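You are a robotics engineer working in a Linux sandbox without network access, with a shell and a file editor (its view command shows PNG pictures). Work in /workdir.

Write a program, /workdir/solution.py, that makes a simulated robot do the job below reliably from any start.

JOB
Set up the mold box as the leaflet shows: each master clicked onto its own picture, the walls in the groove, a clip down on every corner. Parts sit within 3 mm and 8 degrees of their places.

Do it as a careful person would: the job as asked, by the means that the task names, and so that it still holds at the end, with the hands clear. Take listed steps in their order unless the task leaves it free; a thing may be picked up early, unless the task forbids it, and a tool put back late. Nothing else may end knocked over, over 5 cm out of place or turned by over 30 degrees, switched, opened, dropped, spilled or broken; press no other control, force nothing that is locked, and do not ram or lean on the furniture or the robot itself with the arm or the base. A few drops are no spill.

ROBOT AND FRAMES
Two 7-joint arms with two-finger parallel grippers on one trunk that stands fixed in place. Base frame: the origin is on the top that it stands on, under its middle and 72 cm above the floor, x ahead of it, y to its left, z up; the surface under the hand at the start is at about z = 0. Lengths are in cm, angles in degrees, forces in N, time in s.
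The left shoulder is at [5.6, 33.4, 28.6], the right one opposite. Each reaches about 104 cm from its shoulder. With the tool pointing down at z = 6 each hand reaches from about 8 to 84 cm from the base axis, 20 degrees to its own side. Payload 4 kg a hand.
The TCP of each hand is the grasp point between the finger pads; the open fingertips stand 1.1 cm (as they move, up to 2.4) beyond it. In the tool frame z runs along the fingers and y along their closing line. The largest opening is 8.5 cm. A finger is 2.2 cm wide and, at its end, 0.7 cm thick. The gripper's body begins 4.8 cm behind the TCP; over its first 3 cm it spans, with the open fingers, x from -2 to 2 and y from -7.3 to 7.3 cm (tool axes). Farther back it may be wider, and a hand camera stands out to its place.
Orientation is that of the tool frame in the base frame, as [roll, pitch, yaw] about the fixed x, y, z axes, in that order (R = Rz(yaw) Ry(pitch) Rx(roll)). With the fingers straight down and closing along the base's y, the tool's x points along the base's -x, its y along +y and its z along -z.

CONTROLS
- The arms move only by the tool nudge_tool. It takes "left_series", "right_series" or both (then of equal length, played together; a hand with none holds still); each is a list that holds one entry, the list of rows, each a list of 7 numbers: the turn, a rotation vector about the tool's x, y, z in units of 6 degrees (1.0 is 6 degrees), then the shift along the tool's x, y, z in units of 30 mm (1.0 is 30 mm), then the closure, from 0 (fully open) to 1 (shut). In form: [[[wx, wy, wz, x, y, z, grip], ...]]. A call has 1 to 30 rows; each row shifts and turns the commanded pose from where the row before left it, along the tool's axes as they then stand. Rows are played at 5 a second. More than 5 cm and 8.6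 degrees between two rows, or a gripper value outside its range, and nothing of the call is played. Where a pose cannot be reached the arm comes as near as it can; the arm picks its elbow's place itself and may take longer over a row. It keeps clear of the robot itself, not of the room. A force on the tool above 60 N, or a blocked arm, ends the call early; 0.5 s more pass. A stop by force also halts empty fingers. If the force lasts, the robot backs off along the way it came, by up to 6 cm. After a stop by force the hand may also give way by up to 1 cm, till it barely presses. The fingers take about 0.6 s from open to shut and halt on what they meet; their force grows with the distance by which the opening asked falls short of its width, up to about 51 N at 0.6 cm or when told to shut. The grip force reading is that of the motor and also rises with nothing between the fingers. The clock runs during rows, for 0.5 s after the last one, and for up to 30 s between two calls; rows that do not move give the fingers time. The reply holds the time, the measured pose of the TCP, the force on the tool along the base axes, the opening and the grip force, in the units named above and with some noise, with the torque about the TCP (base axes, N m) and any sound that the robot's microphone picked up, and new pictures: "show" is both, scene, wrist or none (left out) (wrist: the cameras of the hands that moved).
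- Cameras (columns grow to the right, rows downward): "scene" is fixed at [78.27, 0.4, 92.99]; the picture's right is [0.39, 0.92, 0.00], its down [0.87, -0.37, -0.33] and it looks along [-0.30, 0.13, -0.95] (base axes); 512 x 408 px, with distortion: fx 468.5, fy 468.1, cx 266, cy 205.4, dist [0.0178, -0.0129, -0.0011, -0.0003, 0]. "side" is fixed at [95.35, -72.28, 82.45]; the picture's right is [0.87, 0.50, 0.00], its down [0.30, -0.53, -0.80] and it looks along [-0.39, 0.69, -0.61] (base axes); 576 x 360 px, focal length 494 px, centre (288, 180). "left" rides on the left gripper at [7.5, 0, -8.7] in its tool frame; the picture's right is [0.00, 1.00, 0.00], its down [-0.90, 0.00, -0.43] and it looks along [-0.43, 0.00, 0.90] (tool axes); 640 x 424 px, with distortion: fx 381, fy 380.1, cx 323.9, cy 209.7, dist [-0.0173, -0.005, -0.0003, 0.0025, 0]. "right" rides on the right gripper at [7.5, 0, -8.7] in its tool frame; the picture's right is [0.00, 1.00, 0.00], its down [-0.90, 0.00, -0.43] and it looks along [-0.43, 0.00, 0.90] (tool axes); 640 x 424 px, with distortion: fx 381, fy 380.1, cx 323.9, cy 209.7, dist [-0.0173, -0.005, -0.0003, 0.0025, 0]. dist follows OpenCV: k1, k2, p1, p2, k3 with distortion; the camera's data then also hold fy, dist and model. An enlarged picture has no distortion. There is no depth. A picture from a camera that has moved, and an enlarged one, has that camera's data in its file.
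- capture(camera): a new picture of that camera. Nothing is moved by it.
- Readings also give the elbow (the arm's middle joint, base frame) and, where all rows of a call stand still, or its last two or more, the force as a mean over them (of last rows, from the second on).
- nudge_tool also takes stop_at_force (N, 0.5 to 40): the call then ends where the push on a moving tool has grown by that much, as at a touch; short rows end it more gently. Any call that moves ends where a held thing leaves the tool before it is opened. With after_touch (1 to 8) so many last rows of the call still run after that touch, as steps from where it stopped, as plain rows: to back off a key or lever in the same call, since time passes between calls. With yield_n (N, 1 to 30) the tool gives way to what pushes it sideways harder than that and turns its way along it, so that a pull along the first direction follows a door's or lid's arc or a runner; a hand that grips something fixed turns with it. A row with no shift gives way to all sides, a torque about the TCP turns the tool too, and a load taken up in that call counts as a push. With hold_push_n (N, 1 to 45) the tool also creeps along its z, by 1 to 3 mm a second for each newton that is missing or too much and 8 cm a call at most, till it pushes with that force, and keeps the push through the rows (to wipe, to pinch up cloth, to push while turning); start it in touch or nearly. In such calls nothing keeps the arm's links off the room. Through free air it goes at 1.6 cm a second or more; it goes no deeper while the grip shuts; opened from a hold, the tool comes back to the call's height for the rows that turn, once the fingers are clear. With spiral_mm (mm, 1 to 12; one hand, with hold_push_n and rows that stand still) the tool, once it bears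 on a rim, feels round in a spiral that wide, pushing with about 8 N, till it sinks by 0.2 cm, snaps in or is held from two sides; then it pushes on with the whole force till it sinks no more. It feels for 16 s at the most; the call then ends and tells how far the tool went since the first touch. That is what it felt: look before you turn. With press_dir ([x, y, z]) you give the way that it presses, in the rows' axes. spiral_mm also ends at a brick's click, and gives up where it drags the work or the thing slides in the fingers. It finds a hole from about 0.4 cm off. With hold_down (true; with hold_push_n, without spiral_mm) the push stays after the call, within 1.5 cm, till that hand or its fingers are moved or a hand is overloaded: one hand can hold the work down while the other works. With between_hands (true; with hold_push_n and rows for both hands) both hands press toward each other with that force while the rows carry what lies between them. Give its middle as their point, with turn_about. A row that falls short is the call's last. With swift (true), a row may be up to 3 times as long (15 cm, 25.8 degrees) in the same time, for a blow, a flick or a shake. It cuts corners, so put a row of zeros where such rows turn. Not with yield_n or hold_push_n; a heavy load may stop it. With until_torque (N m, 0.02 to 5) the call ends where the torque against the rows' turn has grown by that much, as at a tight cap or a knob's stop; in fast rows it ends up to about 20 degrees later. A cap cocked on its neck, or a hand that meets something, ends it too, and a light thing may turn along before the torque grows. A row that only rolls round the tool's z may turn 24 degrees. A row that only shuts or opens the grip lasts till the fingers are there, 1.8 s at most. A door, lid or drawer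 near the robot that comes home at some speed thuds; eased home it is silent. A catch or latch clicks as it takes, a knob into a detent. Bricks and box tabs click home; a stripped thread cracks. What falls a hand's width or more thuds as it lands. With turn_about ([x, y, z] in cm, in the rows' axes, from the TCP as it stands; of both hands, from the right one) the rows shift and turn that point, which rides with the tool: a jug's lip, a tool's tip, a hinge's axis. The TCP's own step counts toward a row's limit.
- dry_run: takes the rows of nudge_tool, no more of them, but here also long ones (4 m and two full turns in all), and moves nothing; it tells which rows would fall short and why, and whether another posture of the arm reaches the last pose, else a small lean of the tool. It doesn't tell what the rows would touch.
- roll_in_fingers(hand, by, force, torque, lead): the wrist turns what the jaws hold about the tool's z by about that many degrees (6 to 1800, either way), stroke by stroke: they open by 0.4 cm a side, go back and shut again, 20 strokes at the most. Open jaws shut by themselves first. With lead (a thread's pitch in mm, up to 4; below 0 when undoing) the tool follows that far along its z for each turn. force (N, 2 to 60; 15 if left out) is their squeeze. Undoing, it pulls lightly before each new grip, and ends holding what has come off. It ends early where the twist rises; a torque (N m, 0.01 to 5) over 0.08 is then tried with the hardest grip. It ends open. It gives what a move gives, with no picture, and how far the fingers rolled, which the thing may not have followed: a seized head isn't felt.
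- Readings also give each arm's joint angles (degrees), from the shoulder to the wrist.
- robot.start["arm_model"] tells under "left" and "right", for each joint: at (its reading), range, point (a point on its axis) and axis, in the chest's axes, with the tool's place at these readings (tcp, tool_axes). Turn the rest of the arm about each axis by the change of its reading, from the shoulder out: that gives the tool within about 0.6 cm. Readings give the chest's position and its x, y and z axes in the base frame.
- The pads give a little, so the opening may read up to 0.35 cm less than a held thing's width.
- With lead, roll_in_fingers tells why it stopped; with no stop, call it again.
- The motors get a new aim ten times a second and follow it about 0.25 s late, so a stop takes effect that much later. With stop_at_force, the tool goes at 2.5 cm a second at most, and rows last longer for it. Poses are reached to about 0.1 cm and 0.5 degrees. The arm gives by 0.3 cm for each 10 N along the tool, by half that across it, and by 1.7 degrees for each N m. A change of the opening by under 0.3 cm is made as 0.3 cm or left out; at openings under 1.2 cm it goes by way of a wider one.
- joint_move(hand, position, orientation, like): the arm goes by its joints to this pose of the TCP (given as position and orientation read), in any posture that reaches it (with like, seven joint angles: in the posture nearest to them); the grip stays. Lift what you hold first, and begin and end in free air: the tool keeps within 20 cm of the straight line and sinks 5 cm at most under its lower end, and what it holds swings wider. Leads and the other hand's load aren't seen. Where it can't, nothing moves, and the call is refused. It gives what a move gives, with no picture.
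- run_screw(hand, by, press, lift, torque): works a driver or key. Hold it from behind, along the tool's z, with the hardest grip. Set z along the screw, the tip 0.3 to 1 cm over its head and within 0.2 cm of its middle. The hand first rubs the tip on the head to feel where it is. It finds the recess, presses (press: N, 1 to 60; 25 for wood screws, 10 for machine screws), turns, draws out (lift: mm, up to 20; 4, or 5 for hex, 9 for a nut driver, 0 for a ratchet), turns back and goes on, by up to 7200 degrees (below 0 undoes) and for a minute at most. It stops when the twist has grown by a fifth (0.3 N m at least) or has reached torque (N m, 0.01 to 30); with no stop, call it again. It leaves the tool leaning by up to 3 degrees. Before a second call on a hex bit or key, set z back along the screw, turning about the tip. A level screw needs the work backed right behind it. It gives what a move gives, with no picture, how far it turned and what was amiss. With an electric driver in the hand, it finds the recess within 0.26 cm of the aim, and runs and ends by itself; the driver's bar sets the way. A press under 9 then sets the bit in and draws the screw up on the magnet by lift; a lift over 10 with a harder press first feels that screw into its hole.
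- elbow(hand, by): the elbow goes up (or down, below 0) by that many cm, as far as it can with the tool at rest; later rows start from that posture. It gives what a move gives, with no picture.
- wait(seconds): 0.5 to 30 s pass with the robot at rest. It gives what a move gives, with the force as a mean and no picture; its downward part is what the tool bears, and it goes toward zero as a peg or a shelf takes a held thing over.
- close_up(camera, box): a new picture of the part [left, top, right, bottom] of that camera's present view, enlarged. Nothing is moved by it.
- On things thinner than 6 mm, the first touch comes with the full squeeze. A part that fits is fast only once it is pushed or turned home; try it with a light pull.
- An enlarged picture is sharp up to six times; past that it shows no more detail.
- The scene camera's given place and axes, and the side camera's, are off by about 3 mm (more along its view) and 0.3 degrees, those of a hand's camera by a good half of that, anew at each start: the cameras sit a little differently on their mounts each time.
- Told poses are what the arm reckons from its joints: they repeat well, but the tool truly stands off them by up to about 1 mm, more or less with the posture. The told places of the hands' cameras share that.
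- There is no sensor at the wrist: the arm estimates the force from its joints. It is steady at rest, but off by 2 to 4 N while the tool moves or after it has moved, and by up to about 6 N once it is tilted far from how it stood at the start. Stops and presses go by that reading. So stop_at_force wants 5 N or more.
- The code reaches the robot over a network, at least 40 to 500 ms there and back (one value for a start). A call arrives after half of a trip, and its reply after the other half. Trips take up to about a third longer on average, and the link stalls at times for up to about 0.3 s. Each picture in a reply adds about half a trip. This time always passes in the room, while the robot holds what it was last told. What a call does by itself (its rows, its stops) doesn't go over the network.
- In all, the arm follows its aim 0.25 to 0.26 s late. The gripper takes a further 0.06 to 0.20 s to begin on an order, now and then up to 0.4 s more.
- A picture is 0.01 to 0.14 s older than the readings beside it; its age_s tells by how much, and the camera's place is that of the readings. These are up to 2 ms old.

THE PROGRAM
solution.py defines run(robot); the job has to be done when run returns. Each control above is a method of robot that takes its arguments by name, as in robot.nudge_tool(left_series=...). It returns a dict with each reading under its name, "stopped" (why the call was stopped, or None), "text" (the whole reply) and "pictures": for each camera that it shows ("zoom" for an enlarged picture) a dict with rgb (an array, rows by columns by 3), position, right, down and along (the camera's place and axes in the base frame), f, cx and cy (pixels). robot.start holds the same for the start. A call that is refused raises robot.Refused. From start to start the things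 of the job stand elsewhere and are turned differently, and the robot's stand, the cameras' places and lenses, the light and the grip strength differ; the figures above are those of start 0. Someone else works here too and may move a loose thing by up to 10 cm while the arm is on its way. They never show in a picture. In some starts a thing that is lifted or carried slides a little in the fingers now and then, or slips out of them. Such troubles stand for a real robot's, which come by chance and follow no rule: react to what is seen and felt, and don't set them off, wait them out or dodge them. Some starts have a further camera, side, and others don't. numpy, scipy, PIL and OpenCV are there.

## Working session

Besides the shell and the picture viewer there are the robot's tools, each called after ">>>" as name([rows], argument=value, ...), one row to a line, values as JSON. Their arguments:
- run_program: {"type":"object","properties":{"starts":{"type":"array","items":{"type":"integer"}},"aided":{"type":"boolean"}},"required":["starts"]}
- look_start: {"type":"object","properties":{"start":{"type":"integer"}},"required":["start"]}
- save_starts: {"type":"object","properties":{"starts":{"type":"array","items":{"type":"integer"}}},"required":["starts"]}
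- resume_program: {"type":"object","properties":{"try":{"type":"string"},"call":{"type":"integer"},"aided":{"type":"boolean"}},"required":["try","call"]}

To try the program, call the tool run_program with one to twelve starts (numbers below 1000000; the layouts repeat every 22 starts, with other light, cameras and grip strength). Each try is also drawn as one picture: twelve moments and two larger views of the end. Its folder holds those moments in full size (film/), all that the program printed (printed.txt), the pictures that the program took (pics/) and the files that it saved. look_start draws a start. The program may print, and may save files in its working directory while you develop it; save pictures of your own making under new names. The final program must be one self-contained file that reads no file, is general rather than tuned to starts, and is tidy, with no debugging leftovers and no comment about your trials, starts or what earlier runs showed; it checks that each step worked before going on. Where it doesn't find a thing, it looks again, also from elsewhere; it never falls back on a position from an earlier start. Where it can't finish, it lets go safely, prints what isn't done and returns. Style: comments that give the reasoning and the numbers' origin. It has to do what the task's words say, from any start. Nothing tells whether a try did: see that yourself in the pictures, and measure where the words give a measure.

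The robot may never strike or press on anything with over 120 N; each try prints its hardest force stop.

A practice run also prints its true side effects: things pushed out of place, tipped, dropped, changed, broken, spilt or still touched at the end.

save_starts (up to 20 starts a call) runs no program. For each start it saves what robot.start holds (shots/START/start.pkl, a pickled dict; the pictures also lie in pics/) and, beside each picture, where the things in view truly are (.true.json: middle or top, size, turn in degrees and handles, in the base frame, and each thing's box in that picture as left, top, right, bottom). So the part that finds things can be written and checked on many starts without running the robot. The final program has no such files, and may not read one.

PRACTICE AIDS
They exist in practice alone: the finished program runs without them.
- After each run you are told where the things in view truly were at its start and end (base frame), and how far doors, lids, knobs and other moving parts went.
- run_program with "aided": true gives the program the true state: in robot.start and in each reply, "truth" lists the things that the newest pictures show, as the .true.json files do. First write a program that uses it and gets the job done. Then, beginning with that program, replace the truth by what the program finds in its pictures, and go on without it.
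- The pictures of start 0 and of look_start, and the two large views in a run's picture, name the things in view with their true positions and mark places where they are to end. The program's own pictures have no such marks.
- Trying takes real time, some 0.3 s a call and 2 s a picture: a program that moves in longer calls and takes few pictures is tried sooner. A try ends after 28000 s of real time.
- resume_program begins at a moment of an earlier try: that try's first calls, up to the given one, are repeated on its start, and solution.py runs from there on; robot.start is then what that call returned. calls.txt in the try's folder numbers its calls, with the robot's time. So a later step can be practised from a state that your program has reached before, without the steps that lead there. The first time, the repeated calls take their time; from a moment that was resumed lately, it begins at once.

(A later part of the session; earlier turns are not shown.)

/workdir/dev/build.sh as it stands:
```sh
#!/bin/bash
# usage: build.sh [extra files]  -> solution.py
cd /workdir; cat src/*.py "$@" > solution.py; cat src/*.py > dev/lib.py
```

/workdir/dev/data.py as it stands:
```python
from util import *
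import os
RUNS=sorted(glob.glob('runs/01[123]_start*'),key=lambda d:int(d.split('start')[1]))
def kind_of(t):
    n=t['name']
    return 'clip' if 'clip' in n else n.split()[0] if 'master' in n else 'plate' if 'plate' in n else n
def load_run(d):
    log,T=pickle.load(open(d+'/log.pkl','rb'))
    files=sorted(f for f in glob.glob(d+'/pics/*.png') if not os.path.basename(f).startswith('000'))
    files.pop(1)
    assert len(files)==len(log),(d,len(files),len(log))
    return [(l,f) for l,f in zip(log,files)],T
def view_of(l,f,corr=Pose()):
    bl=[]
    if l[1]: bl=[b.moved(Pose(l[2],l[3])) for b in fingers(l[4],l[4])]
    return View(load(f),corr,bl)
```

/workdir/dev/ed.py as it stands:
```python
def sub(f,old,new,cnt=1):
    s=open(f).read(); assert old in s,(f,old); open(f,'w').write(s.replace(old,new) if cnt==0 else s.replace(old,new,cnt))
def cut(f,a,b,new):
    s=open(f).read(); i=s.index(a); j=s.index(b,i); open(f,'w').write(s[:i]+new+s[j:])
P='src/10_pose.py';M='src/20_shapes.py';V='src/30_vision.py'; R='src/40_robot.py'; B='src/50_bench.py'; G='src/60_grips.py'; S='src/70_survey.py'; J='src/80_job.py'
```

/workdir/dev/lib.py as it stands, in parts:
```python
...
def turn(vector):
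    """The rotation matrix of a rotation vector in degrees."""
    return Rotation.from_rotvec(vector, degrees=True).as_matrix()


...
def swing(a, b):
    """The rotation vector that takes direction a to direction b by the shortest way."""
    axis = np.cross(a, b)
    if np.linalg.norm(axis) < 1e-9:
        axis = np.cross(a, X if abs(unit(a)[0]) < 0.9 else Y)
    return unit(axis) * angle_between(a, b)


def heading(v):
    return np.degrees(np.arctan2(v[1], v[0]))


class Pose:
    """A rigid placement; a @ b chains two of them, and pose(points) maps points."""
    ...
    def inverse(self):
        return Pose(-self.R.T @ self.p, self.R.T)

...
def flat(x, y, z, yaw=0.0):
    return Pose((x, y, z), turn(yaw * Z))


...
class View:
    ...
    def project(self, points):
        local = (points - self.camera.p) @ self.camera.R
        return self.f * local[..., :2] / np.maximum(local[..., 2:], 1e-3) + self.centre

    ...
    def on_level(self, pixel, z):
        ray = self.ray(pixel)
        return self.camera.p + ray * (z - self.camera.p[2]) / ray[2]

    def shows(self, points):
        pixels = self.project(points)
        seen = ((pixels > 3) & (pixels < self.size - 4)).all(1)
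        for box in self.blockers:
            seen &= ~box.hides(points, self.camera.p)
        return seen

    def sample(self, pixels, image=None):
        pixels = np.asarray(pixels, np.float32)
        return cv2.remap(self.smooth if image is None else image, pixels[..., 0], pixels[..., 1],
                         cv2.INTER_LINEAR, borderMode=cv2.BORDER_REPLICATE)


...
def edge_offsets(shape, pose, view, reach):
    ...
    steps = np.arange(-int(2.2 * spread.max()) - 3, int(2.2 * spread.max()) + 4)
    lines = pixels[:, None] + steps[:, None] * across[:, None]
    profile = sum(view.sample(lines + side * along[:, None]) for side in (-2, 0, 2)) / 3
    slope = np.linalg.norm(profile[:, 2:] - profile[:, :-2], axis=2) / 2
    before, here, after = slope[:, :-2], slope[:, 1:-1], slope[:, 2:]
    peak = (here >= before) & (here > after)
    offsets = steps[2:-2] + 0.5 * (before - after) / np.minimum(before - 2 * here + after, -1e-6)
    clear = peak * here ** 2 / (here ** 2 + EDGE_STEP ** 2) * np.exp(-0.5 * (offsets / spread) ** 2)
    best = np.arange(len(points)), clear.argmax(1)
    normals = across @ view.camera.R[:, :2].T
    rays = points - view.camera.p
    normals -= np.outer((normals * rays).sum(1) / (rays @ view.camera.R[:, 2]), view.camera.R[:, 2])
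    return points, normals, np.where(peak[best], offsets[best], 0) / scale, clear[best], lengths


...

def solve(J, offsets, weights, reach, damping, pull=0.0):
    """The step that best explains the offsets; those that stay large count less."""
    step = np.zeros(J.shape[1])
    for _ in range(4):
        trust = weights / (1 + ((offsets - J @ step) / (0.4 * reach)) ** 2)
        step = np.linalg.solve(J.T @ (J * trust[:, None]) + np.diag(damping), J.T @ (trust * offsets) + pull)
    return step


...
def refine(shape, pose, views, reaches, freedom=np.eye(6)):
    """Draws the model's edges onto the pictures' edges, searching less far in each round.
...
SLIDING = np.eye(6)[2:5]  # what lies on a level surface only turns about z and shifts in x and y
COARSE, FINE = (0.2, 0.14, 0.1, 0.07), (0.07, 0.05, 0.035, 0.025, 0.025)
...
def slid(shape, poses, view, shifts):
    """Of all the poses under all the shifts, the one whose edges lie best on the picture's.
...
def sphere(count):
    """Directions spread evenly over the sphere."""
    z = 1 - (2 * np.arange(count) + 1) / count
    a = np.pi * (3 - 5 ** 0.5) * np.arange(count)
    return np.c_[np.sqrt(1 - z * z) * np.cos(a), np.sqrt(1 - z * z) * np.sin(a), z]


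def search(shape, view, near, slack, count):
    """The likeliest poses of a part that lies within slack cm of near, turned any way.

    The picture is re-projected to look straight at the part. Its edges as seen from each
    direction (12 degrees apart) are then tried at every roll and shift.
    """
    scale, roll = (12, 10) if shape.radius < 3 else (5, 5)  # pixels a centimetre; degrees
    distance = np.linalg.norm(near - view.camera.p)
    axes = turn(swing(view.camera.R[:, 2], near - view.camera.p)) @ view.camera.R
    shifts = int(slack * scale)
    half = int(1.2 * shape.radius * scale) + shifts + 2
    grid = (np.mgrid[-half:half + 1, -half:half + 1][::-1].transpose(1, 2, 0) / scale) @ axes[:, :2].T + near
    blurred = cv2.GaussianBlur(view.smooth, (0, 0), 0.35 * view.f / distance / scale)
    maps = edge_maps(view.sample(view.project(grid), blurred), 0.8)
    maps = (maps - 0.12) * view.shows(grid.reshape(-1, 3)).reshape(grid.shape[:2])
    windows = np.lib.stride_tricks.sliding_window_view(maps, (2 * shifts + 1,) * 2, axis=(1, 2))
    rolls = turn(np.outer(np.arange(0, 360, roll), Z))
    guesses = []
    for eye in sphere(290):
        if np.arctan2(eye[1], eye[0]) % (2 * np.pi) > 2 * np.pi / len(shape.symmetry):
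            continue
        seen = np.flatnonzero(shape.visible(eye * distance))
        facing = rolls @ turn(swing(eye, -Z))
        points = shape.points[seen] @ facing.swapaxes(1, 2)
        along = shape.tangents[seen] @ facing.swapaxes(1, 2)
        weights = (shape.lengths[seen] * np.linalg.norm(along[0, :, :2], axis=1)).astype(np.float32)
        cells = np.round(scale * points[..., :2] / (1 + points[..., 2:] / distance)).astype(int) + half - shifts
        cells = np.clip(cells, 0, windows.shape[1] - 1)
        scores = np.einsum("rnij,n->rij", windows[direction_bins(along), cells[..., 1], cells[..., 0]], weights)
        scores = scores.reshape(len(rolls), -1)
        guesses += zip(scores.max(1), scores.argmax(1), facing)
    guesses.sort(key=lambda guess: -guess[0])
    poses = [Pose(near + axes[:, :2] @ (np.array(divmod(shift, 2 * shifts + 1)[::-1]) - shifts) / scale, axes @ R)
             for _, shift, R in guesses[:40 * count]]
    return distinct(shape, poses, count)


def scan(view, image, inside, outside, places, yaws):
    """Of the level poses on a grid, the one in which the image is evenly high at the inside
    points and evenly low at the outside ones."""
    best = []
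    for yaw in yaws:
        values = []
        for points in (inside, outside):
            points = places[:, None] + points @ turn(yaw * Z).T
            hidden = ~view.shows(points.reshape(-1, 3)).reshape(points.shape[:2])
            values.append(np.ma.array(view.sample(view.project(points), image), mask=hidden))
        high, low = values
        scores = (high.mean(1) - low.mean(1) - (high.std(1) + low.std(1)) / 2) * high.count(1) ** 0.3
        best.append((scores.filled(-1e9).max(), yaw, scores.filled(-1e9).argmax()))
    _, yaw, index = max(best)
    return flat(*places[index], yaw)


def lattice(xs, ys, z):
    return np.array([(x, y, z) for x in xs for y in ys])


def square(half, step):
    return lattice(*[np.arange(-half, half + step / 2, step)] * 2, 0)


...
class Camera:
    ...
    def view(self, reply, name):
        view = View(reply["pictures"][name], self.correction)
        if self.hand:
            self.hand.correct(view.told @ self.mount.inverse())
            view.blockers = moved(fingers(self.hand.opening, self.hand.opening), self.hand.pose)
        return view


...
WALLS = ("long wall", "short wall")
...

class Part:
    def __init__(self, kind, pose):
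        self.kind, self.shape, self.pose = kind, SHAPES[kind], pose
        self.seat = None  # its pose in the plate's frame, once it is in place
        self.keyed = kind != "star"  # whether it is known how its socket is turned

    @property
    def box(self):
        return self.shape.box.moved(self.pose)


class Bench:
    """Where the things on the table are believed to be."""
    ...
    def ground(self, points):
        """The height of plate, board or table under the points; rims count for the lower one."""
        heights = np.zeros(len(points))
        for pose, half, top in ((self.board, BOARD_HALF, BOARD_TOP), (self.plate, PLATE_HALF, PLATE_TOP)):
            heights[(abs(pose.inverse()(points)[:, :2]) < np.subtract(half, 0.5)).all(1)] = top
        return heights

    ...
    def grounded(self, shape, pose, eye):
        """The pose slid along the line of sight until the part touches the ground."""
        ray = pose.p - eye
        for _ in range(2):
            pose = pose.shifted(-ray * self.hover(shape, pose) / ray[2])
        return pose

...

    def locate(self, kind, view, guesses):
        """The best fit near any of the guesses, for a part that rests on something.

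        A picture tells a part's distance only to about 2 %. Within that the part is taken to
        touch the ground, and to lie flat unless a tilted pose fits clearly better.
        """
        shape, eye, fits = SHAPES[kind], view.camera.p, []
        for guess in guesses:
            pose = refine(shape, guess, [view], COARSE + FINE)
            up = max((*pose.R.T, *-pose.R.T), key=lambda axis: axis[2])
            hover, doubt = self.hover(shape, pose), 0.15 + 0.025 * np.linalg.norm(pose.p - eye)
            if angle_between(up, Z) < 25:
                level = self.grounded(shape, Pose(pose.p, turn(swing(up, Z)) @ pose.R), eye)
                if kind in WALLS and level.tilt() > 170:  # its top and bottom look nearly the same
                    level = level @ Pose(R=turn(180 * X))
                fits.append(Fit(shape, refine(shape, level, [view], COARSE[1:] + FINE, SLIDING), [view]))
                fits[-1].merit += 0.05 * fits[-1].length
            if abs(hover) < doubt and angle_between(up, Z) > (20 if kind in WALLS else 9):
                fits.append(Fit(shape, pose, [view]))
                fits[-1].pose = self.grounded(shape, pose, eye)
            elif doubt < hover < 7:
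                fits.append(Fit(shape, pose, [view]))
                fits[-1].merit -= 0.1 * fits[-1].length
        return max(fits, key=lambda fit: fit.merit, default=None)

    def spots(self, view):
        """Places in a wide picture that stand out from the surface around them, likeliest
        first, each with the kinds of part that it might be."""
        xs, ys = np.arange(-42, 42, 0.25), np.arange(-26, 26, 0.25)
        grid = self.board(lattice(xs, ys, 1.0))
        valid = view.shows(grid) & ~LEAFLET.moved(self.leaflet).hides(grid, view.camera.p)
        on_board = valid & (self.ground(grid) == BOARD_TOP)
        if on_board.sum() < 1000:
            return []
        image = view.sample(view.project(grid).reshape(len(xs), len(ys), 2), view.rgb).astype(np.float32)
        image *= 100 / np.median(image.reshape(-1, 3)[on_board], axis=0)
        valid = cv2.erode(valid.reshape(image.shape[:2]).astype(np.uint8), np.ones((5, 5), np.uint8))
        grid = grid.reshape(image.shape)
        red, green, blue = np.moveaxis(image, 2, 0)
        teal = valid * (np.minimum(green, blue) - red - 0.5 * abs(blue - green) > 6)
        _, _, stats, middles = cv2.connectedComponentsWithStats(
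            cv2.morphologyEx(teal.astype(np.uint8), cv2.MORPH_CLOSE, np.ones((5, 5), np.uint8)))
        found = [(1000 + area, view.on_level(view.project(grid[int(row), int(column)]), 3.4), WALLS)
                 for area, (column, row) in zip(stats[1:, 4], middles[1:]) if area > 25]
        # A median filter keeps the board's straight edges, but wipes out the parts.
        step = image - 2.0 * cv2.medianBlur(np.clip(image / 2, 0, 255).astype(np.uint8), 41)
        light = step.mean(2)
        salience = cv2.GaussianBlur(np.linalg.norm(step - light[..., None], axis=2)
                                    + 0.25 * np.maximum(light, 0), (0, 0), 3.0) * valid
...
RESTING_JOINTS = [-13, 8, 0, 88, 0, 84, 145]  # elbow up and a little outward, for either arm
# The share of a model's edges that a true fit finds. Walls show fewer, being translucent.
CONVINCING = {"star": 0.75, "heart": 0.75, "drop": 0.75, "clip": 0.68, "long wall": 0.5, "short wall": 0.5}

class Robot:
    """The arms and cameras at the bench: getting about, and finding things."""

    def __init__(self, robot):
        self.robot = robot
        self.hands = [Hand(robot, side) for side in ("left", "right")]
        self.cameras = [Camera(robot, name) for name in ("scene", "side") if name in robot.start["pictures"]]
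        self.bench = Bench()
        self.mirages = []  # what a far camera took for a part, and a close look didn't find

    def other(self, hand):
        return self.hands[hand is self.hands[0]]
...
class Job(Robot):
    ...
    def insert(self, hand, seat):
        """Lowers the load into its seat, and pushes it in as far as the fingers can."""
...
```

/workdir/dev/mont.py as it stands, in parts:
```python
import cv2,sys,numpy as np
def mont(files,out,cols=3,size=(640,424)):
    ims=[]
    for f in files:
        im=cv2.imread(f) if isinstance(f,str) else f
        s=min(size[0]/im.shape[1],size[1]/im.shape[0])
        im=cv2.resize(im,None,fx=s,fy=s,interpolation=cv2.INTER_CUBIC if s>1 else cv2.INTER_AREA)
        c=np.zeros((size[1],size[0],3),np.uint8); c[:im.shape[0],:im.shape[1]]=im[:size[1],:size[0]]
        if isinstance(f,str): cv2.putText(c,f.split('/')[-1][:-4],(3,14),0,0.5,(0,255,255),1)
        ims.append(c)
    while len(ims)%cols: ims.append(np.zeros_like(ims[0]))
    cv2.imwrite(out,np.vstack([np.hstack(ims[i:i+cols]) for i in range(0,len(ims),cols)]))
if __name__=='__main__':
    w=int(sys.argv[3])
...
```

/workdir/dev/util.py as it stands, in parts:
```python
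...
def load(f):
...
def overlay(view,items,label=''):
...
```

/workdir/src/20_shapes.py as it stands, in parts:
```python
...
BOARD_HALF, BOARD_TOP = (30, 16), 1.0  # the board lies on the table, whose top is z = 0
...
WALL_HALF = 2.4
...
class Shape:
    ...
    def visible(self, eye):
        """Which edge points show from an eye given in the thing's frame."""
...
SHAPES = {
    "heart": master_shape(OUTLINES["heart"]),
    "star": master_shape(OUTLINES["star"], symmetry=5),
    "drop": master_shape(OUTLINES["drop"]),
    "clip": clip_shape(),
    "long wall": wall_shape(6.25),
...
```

View /workdir/view/a.png

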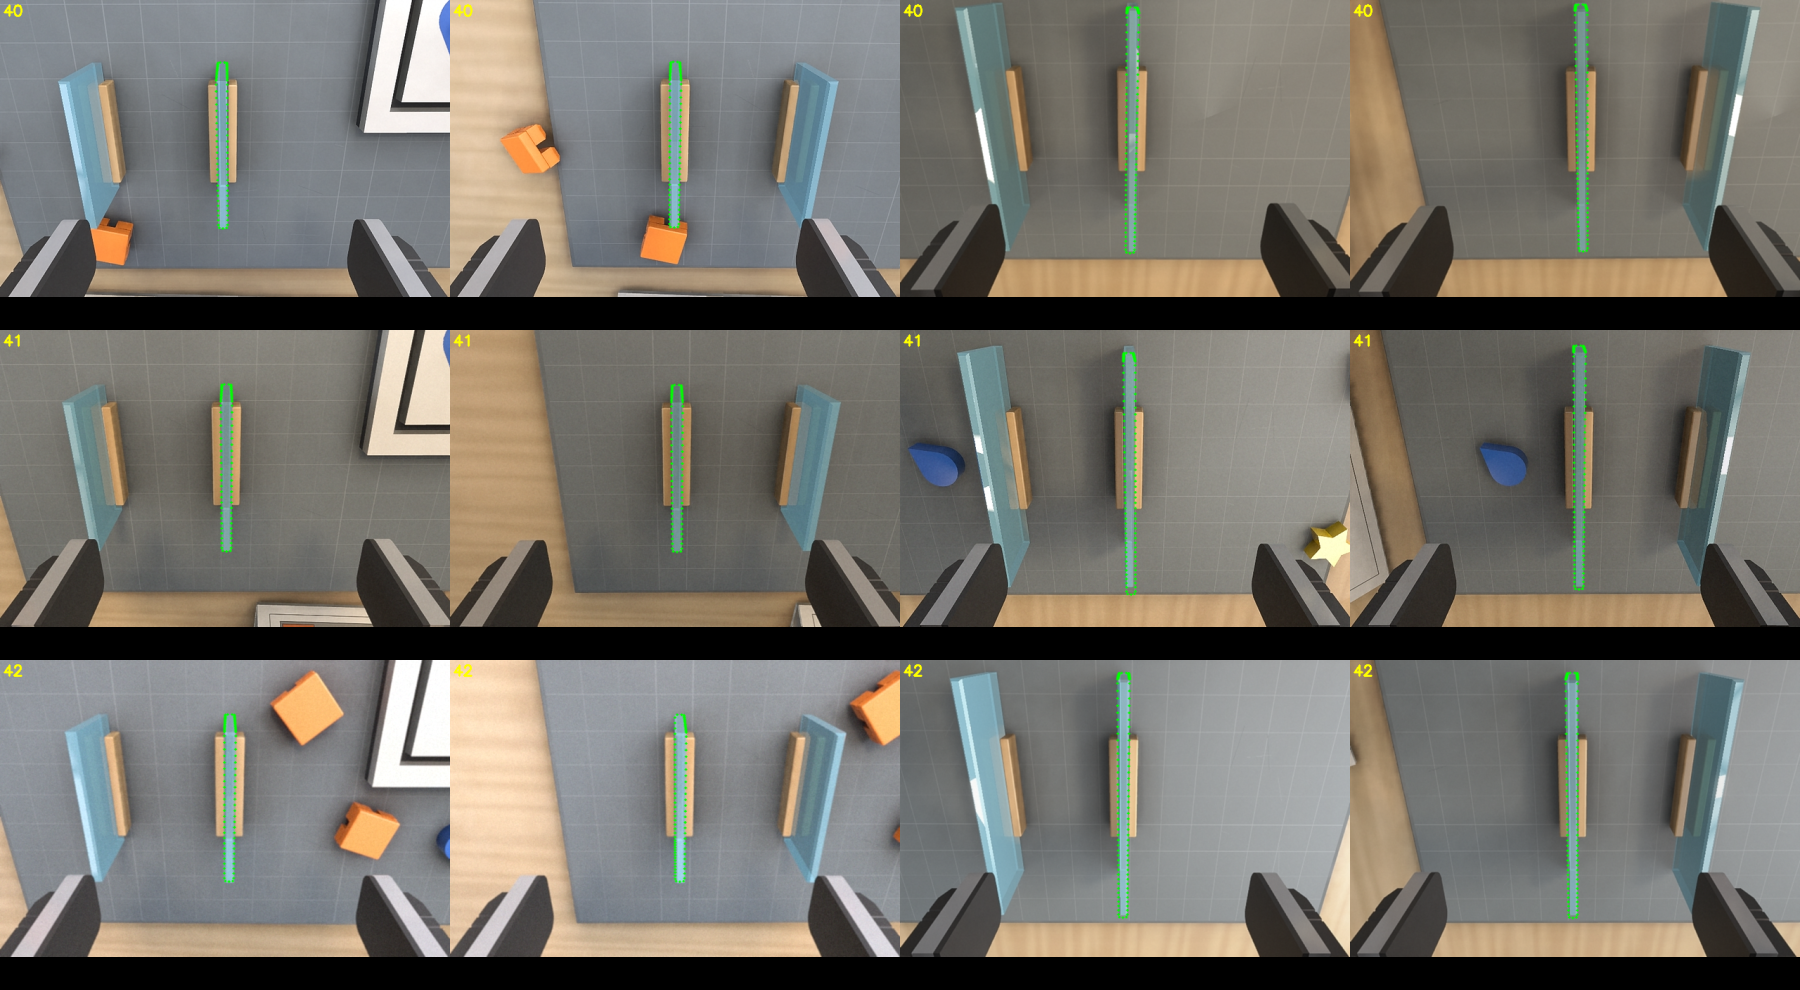

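```bash
cd /workdir && cat > /tmp/e.py <<'EOF'
from ed import *
cut(V,"def search(shape","    scale, roll =",'''def search(shape, view, near, slack, count, attitudes=None):
    """The likeliest poses of a part within slack cm of near, in one of the attitudes or in any.

    The picture is re-projected to look straight at the part. Its edges as seen from each
    direction (12 degrees apart) are then tried at every roll and shift.
    """
''')
cut(V,"    rolls = turn(np.outer","        points = shape.points[seen] @ facing",'''    if attitudes is None:
        rolls = turn(np.outer(np.arange(0, 360, roll), Z))
        facings = [rolls @ turn(swing(eye, -Z)) for eye in sphere(290)
                   if heading(eye) % 360 <= 360 / len(shape.symmetry)]
    else:
        facings = [(axes.T @ R)[None] for R in attitudes]
    guesses = []
    for facing in facings:
        seen = np.flatnonzero(shape.visible(-distance * facing[0, 2]))
''')
sub(V,"scores.reshape(len(rolls), -1)","scores.reshape(len(facing), -1)")
sub(B,"""            pose = refine(shape, guess, [view], COARSE + FINE)
""","""            steady = kind in WALLS and abs(guess.R[2]).max() > 0.9999
            pose = self.grounded(shape, guess, eye) if steady else refine(shape, guess, [view], COARSE + FINE)
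""")
sub(B,"""    def spots(self, view):""","""    def identify(self, kinds, view, near, slack):
        \"\"\"Which of the kinds lies within slack of near, and how, as (kind, fit).

        A tilted pane can look like any other, so walls are first tried standing and lying flat.
        \"\"\"
        rounds = [[(near, None)]]
        if set(kinds) <= set(WALLS):
            rounds.insert(0, [(view.on_level(view.project(near), BOARD_TOP + height),
                               [turn(yaw * Z) @ turn(tilt * X) for yaw in range(0, 180, 3)])
                              for tilt, height in ((0, WALL_HALF), (90, 0.25))])
        found = []
        for searches in rounds:
            for kind, (middle, attitudes) in itertools.product(kinds, searches):
                fit = self.locate(kind, view, search(SHAPES[kind], view, middle, slack, 8, attitudes))
                found += [(kind, fit)] if fit else []
            kind, fit = max(found, key=lambda pair: pair[1].merit, default=(None, None))
            if fit and fit.quality > CONVINCING[kind]:
                break
        return kind, fit

    def spots(self, view):""")
s=open(S).read(); i=s.index("# The share of a model's edges"); j=s.index("\n\n\nclass Robot"); conv=s[i:j]
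open(S,'w').write(s[:i-1]+s[j:])
sub(B,"HUES = ",conv+"\nHUES = ")
EOF
PYTHONPATH=dev python /tmp/e.py && dev/build.sh dev/debug.py && cat > dev/t9.py <<'EOF'
from data import *
from mont import mont
import collections
def bench_of(d):
    L,T=load_run(d); B=Bench(); corr,B.plate,B.board,B.leaflet=[Pose(*x) for x in pickle.load(open(d+'/bench.pkl','rb'))]
    return B,corr,L,T
res=collections.defaultdict(list); ims=[]
for d in RUNS[int(sys.argv[1])::2]:
    B,corr,L,T=bench_of(d)
    for l,f in L:
        if not isinstance(l[0],tuple) or not isinstance(l[0][1],dict): continue
        cam,t=l[0][0],l[0][1]; k=kind_of(t)
        if 'wall' not in k or cam!='scene': continue
        v=view_of(l,f,corr if cam=='scene' else Pose())
        g=flat(*t['centre'][:2],3.4,t['yaw'])
        kk,fit=B.identify(WALLS,v,g.p+(.5,.5,0),4)
        e=g.inverse()(fit.pose.p)
        res[cam,k].append((kk==k,fit.quality,*e,fit.pose.tilt()))
        if kk!=k or abs(e).max()>.45 or fit.quality<.56: print(d,cam,k,kk,round(fit.quality,2),np.round(e,2),round(fit.pose.tilt())); ims.append(overlay(v,[(SHAPES[kk],fit.pose,(0,255,0))],d[-2:]))
for k,r in res.items():
    r=np.array(r); print(k,len(r),'ok',r[:,0].mean(),'q',np.round(np.percentile(r[:,1],[0,10,50]),2),'sd',np.round(r[:,2:5].std(0),2))
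if ims: mont(ims,'view/%s.png'%'ab'[int(sys.argv[1])],4,(450,400))
EOF
export OMP_NUM_THREADS=1 OPENBLAS_NUM_THREADS=1; time (for i in 0 1; do PYTHONPATH=dev:$PYTHONPATH python dev/t9.py $i & done; wait)
```

```text
runs/012_start45 scene short wall short wall 0.53 [-0.09  0.21 -0.  ] 0
runs/012_start51 scene short wall long wall 0.6 [ 2.23 -0.04  0.  ] 0
runs/013_start59 scene short wall long wall 0.54 [2.3  0.13 0.  ] 0
('scene', 'long wall') 22 ok 1.0 q [0.65 0.68 0.75] sd [0.09 0.02 0.  ]
('scene', 'short wall') 22 ok 0.9090909090909091 q [0.53 0.6  0.7 ] sd [0.66 0.1  0.  ]
runs/012_start42 scene long wall short wall 0.69 [-1.71 -0.02  0.  ] 0
runs/012_start42 scene long wall long wall 0.56 [-0.25  0.09  0.  ] 0
runs/012_start42 scene short wall long wall 0.62 [ 1.96 -0.01  0.  ] 0
runs/012_start46 scene short wall long wall 0.66 [-2.22 -0.02  2.76] 30
runs/013_start58 scene short wall long wall 0.52 [-2.12 -0.06  0.  ] 0
('scene', 'long wall') 24 ok 0.9583333333333334 q [0.56 0.69 0.77] sd [0.35 0.03 0.  ]
('scene', 'short wall') 24 ok 0.875 q [0.52 0.59 0.7 ] sd [0.74 0.06 0.55]
real	0m28.706s
user	0m40.376s
sys	0m5.827s
```

View /workdir/view/a.png

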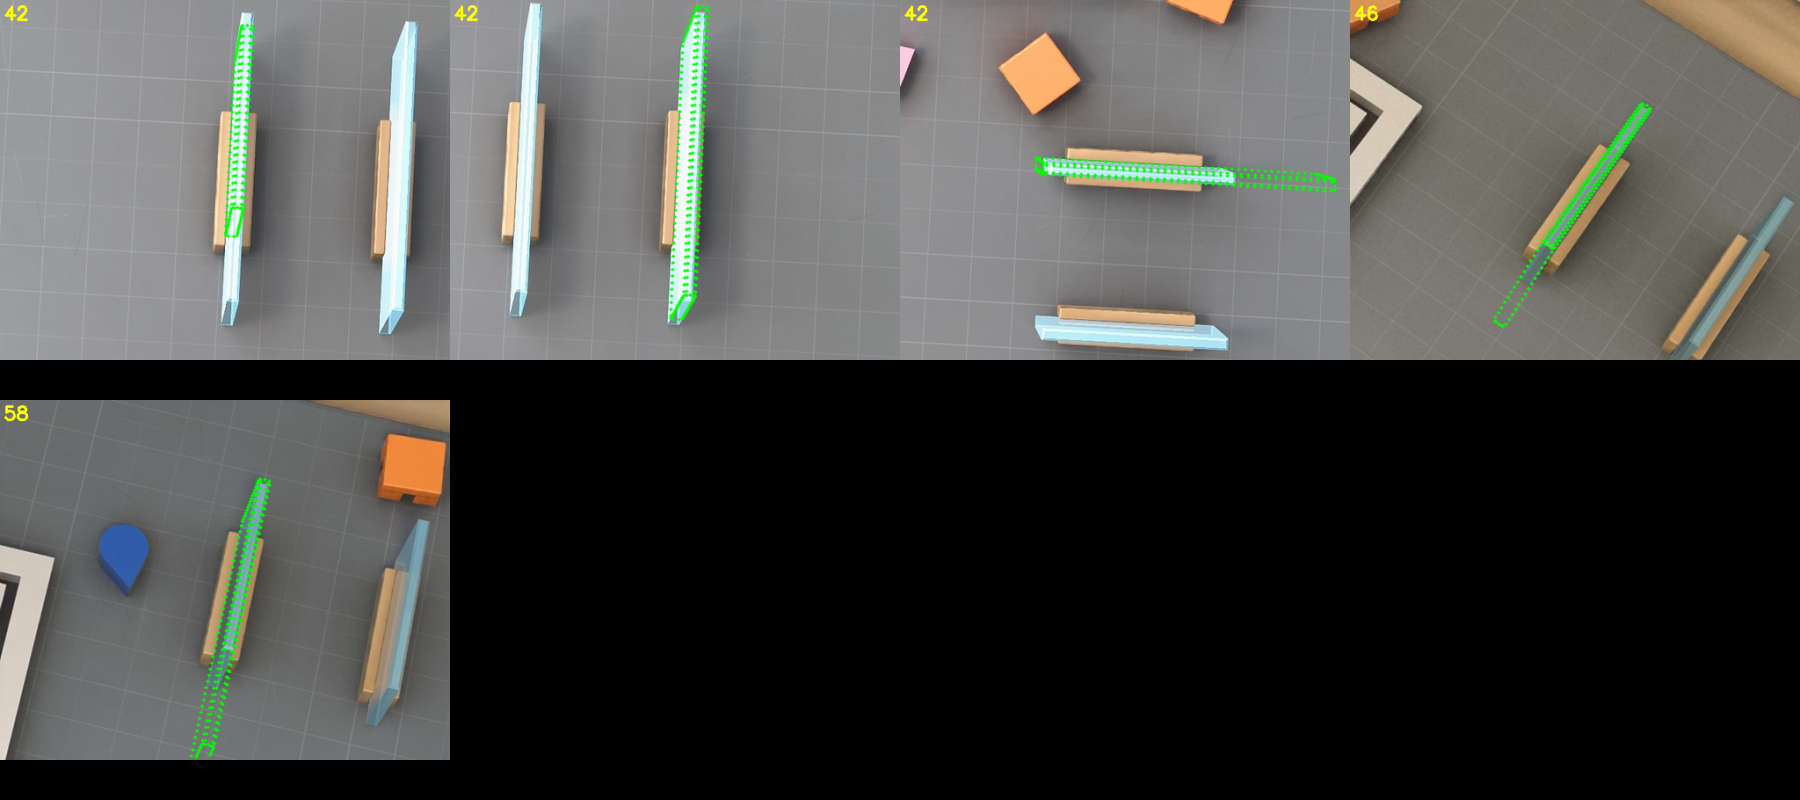

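View /workdir/view/b.png

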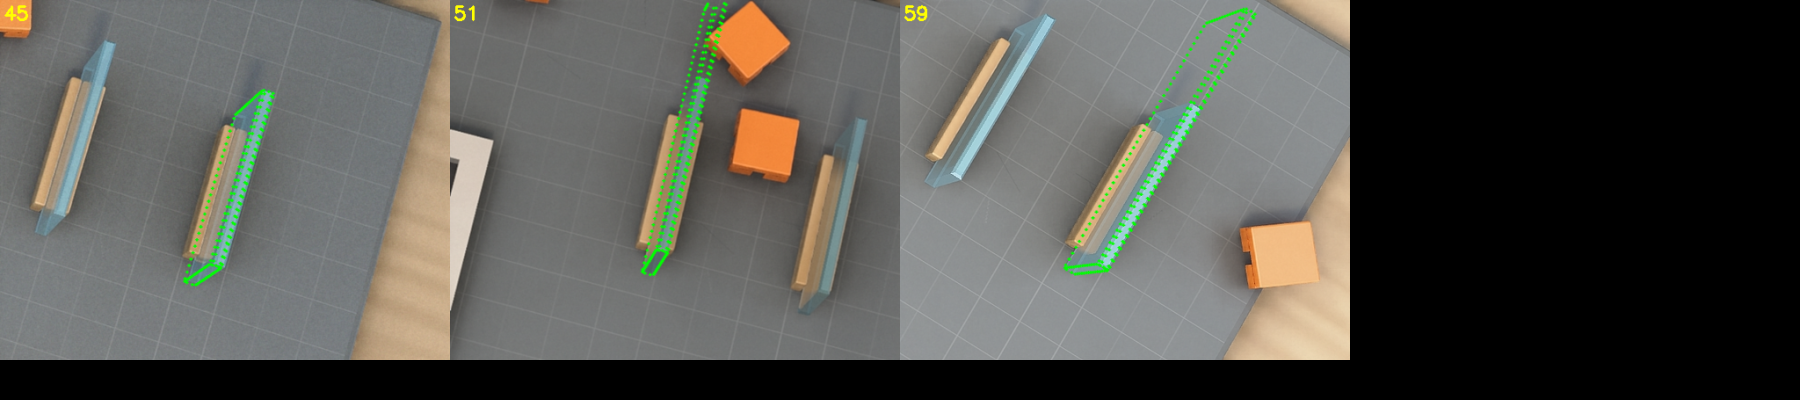

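```bash
cd /workdir && cat > /tmp/e.py <<'EOF'
from ed import *
cut(B,"    def identify(self","    def spots(self",'''    def identify(self, kinds, view, near, slack):
        """Which of the kinds lies within slack of near, and how, as (kind, fit).

        A tilted pane can look like any other, so walls are first tried standing and lying flat.
        Edge-on, their length shows mainly in how much of the teal patch they cover.
        """
        rounds, found = [[(near, None)]], []
        if kinds == WALLS:
            rounds.insert(0, [(view.on_level(view.project(near), BOARD_TOP + height),
                               [turn(yaw * Z) @ turn(tilt * X) for yaw in range(0, 180, 3)])
                              for tilt, height in ((0, WALL_HALF), (90, 0.25))])
            image = view.smooth * self.white_balance(view)
            pane = np.clip(np.maximum(tealness(image) / 8, image.mean(2) / 25 - 5), 0, 1) - 0.35
        for searches in rounds:
            for kind, (middle, attitudes) in itertools.product(kinds, searches):
                for fit in self.fits(kind, view, search(SHAPES[kind], view, middle, slack, 8, attitudes)):
                    found.append((kind, fit))
                    if kinds == WALLS:
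                        fit.merit += 6 * view.summed(pane, fit.pose(SHAPES[kind].corners))
            kind, fit = max(found, key=lambda pair: pair[1].merit, default=(None, None))
            if fit and fit.quality > CONVINCING[kind]:
                break
        return kind, fit

    def white_balance(self, view):
        """The factors that turn the board into a grey of 100."""
        points = self.board(lattice(np.arange(-29, 29, 0.5), np.arange(-15, 15, 0.5), 0))
        points = points[view.shows(points) & (self.ground(points) == BOARD_TOP)]
        colours = view.sample(view.project(points)[None])[0] if len(points) > 50 else view.smooth.reshape(-1, 3)
        return 100 / np.maximum(np.median(colours, axis=0), 1)

''')
sub(B,"""    def locate(self, kind, view, guesses):
        \"\"\"The best fit near any of the guesses, for a part that rests on something.""","""    def fits(self, kind, view, guesses):
        \"\"\"The fits near the guesses, for a part that rests on something.""")
sub(B,"        return max(fits, key=lambda fit: fit.merit, default=None)\n","        return fits\n")
sub(B,"""        on_board = valid & (self.ground(grid) == BOARD_TOP)
        if on_board.sum() < 1000:
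            return []
        image = view.sample(view.project(grid).reshape(len(xs), len(ys), 2), view.rgb).astype(np.float32)
        image *= 100 / np.median(image.reshape(-1, 3)[on_board], axis=0)
""","""        image = view.sample(view.project(grid).reshape(len(xs), len(ys), 2), view.rgb) * self.white_balance(view)
""")
sub(B,"""        red, green, blue = np.moveaxis(image, 2, 0)
        teal = valid * (np.minimum(green, blue) - red - 0.5 * abs(blue - green) > 6)
""","""        teal = valid * (tealness(image) > 6)
""")
sub(B,"""class Part:""","""def tealness(image):
    red, green, blue = np.moveaxis(image, 2, 0)
    return np.minimum(green, blue) - red - 0.5 * abs(blue - green)


class Part:""")
sub(V,"""    def sample(self""","""    def summed(self, image, points):
        \"\"\"The image's sum over the outline of the points, for each square centimetre there.\"\"\"
        mask = np.zeros(image.shape, np.uint8)
        cv2.fillConvexPoly(mask, cv2.convexHull(np.clip(self.project(points), -1e4, 1e4).round().astype(np.int32)), 1)
        return (image * mask).sum() * (np.linalg.norm(points.mean(0) - self.camera.p) / self.f) ** 2

    def sample(self""")
sub(V,"""def solve(""","""def best(fits):
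    return max(fits, key=lambda fit: fit.merit, default=None)


def solve(""")
sub(V,"""    best = np.arange(len(points)), clear.argmax(1)
""","""    chosen = np.arange(len(points)), clear.argmax(1)
""")
sub(V,"np.where(peak[best], offsets[best], 0) / scale, clear[best], lengths","np.where(peak[chosen], offsets[chosen], 0) / scale, clear[chosen], lengths")
sub(V,"    best = []\n    for yaw in yaws:","    found = []\n    for yaw in yaws:")
sub(V,"        best.append((scores.filled","        found.append((scores.filled")
sub(V,"    _, yaw, index = max(best)","    _, yaw, index = max(found)")
EOF
PYTHONPATH=dev python /tmp/e.py && dev/build.sh dev/debug.py && export OMP_NUM_THREADS=1 OPENBLAS_NUM_THREADS=1; time (for i in 0 1; do PYTHONPATH=dev:$PYTHONPATH python dev/t9.py $i & done; wait)
```

```text
runs/012_start45 scene short wall short wall 0.53 [-0.09  0.21 -0.  ] 0
runs/012_start51 scene short wall long wall 0.6 [ 2.23 -0.04  0.  ] 0
runs/013_start59 scene short wall long wall 0.54 [2.3  0.13 0.  ] 0
('scene', 'long wall') 22 ok 1.0 q [0.65 0.68 0.75] sd [0.09 0.02 0.  ]
('scene', 'short wall') 22 ok 0.9090909090909091 q [0.53 0.6  0.7 ] sd [0.66 0.1  0.  ]
runs/012_start42 scene long wall short wall 0.69 [-1.71 -0.02  0.  ] 0
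runs/012_start42 scene long wall long wall 0.56 [-0.25  0.09  0.  ] 0
runs/012_start42 scene short wall long wall 0.62 [ 1.96 -0.01  0.  ] 0
runs/012_start46 scene short wall long wall 0.66 [-2.22 -0.02  2.76] 30
runs/013_start58 scene short wall long wall 0.52 [-2.12 -0.06  0.  ] 0
('scene', 'long wall') 24 ok 0.9583333333333334 q [0.56 0.69 0.77] sd [0.35 0.03 0.  ]
('scene', 'short wall') 24 ok 0.875 q [0.52 0.59 0.7 ] sd [0.74 0.06 0.55]
real	0m29.310s
user	0m41.490s
sys	0m5.969s
```

```bash
cd /workdir && cat > dev/t10.py <<'EOF'
from data import *
from mont import mont
def bench_of(d):
    L,T=load_run(d); B=Bench(); corr,B.plate,B.board,B.leaflet=[Pose(*x) for x in pickle.load(open(d+'/bench.pkl','rb'))]
    return B,corr,L,T
ims=[]
for d in ['runs/012_start42','runs/012_start51','runs/013_start59','runs/012_start46']:
    B,corr,L,T=bench_of(d)
    for l,f in L:
        if not isinstance(l[0],tuple) or not isinstance(l[0][1],dict): continue
        cam,t=l[0][0],l[0][1]; k=kind_of(t)
        if 'wall' not in k or cam!='scene': continue
        v=view_of(l,f,corr); g=flat(*t['centre'][:2],3.4,t['yaw'])
        kk,fit=B.identify(WALLS,v,g.p+(.5,.5,0),4)
        if kk==k: continue
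        image = v.smooth * B.white_balance(v)
        pane = np.clip(np.maximum(tealness(image) / 8, image.mean(2) / 25 - 5), 0, 1) - 0.35
        tf=best(B.fits(k,v,[g]))
        print(d,k,'got',round(fit.merit,1),round(v.summed(pane,fit.pose(SHAPES[kk].corners)),2),'true',round(tf.merit,1),round(tf.quality,2),round(v.summed(pane,tf.pose(SHAPES[k].corners)),2))
        for p in search(SHAPES[k],v,g.p+(.5,.5,0),4,8,[turn(y*Z) for y in range(0,180,3)]): print('   ',np.round(g.inverse()(p.p),2),round(heading(p.R[:,0])-t['yaw'])%180,end='')
        print()
        ims.append(np.dstack([(pane+.35)*255]*3).astype(np.uint8))
mont(ims,'view/a.png',5,(360,360))
EOF
PYTHONPATH=dev:$PYTHONPATH python dev/t10.py
```

```text
runs/012_start42 long wall got 37.8 4.14 true 24.5 0.77 6.43
    [ 0.1  -0.12  0.13] 0    [-0.11  0.26  0.21] 6    [-3.36 -0.14  1.15] 171    [ 3.53  0.49 -0.85] 162    [ 3.74  0.1  -0.93] 156    [ 4.32 -0.06 -1.1 ] 153    [-0.25  3.25  0.38] 33    [-3.36 -0.14  1.15] 15
runs/012_start42 short wall got 30.9 2.7 true 21.2 0.89 3.78
    [-0.13  0.12  0.01] 0    [ 0.88 -0.22  0.13] 12    [0.26 0.34 0.04] 171    [-0.36  0.71 -0.05] 168    [-4.36  1.09 -0.5 ] 129    [-1.56  0.84 -0.18] 159    [-1.74  0.43 -0.18] 153    [-4.61  2.07 -0.57] 138
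runs/012_start51 short wall got 16.0 0.64 true 16.0 0.76 1.7
    [ 0.02 -0.16  0.12] 0    [-0.07  0.23  0.06] 174    [0.96 0.09 0.36] 9    [0.31 0.33 0.15] 165    [0.26 0.52 0.12] 21    [ 2.75 -1.68  1.02] 156    [ 2.85 -1.24  1.01] 147    [ 3.44 -2.92  1.32] 63
runs/013_start59 short wall got 17.3 1.29 true 15.0 0.73 4.23
    [-0.01  0.25 -0.08] 0    [-0.03  0.68 -0.19] 12    [-0.22  1.   -0.32] 18    [-0.03  0.68 -0.19] 168    [-0.22  1.   -0.32] 156    [-2.08 -5.7   0.95] 33    [ 0.81 -3.92  1.17] 126    [-0.37 -3.09  0.68] 138
runs/012_start46 short wall got 23.8 2.66 true 10.8 0.71 3.5
    [-0.3  -0.11  0.1 ] 6    [-0.1   0.28  0.19] 177    [ 0.05 -0.33  0.26] 18    [ 1.18 -3.6   0.76] 78    [-1.83 -3.67 -0.65] 39    [-1.38 -3.33 -0.44] 42    [ 0.78 -3.65  0.57] 72    [-2.03 -3.34 -0.74] 141
```

View /workdir/view/a.png

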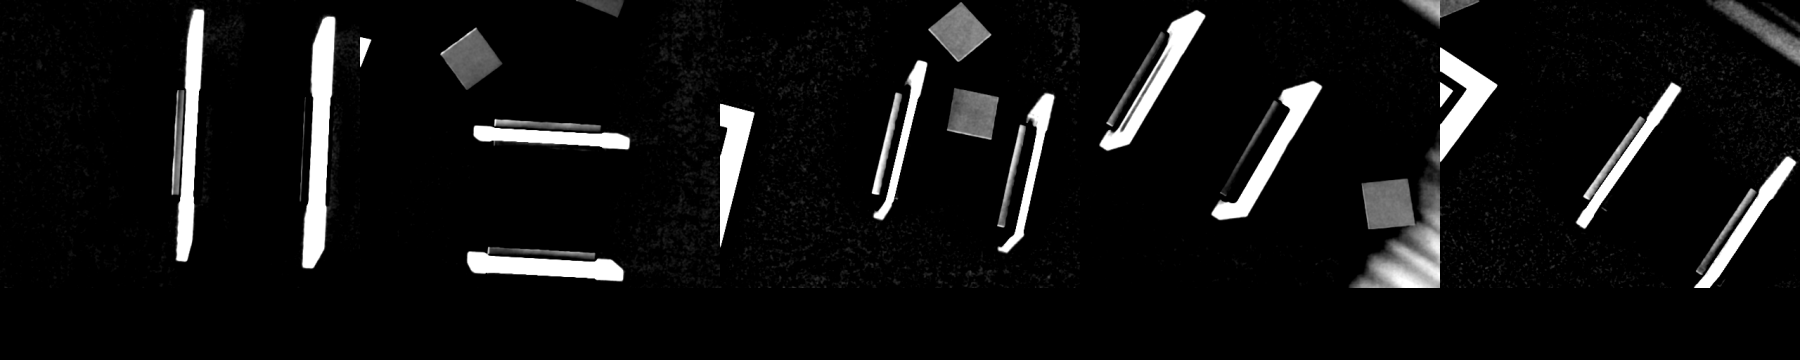

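```bash
cd /workdir && cat > /tmp/e.py <<'EOF'
from ed import *
sub(B,"""            steady = kind in WALLS and abs(guess.R[2]).max() > 0.9999
            pose = self.grounded(shape, guess, eye) if steady else refine(shape, guess, [view], COARSE + FINE)
""","""            if kind in WALLS and abs(guess.R[2]).max() > 0.9999:
                guess = self.grounded(shape, guess, eye)
                pose = slid(shape, [Pose(guess.p, turn(yaw * Z) @ guess.R) for yaw in np.arange(-4, 4.1, 1)],
                            view, square(0.4, 0.05))
            else:
                pose = refine(shape, guess, [view], COARSE + FINE)
""")
sub(B,"refine(shape, level, [view], COARSE[1:] + FINE, SLIDING)","refine(shape, level, [view], COARSE[2:] + FINE, SLIDING)")
sub(B,"search(SHAPES[kind], view, middle, slack, 8, attitudes)):","search(SHAPES[kind], view, middle, slack, 3 if attitudes else 8, attitudes)):")
EOF
PYTHONPATH=dev python /tmp/e.py && dev/build.sh dev/debug.py && export OMP_NUM_THREADS=1 OPENBLAS_NUM_THREADS=1; time (for i in 0 1; do PYTHONPATH=dev:$PYTHONPATH python dev/t9.py $i & done; wait)
```

```text
('scene', 'long wall') 22 ok 1.0 q [0.64 0.68 0.75] sd [0.1  0.02 0.  ]
('scene', 'short wall') 22 ok 1.0 q [0.6  0.64 0.71] sd [0.02 0.09 0.  ]
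runs/012_start50 scene short wall short wall 0.55 [-0.06  0.    0.  ] 0
('scene', 'long wall') 24 ok 1.0 q [0.66 0.69 0.77] sd [0.05 0.02 0.  ]
('scene', 'short wall') 24 ok 1.0 q [0.55 0.61 0.71] sd [0.02 0.06 0.  ]
real	1m4.033s
user	1m57.336s
sys	0m5.047s
```

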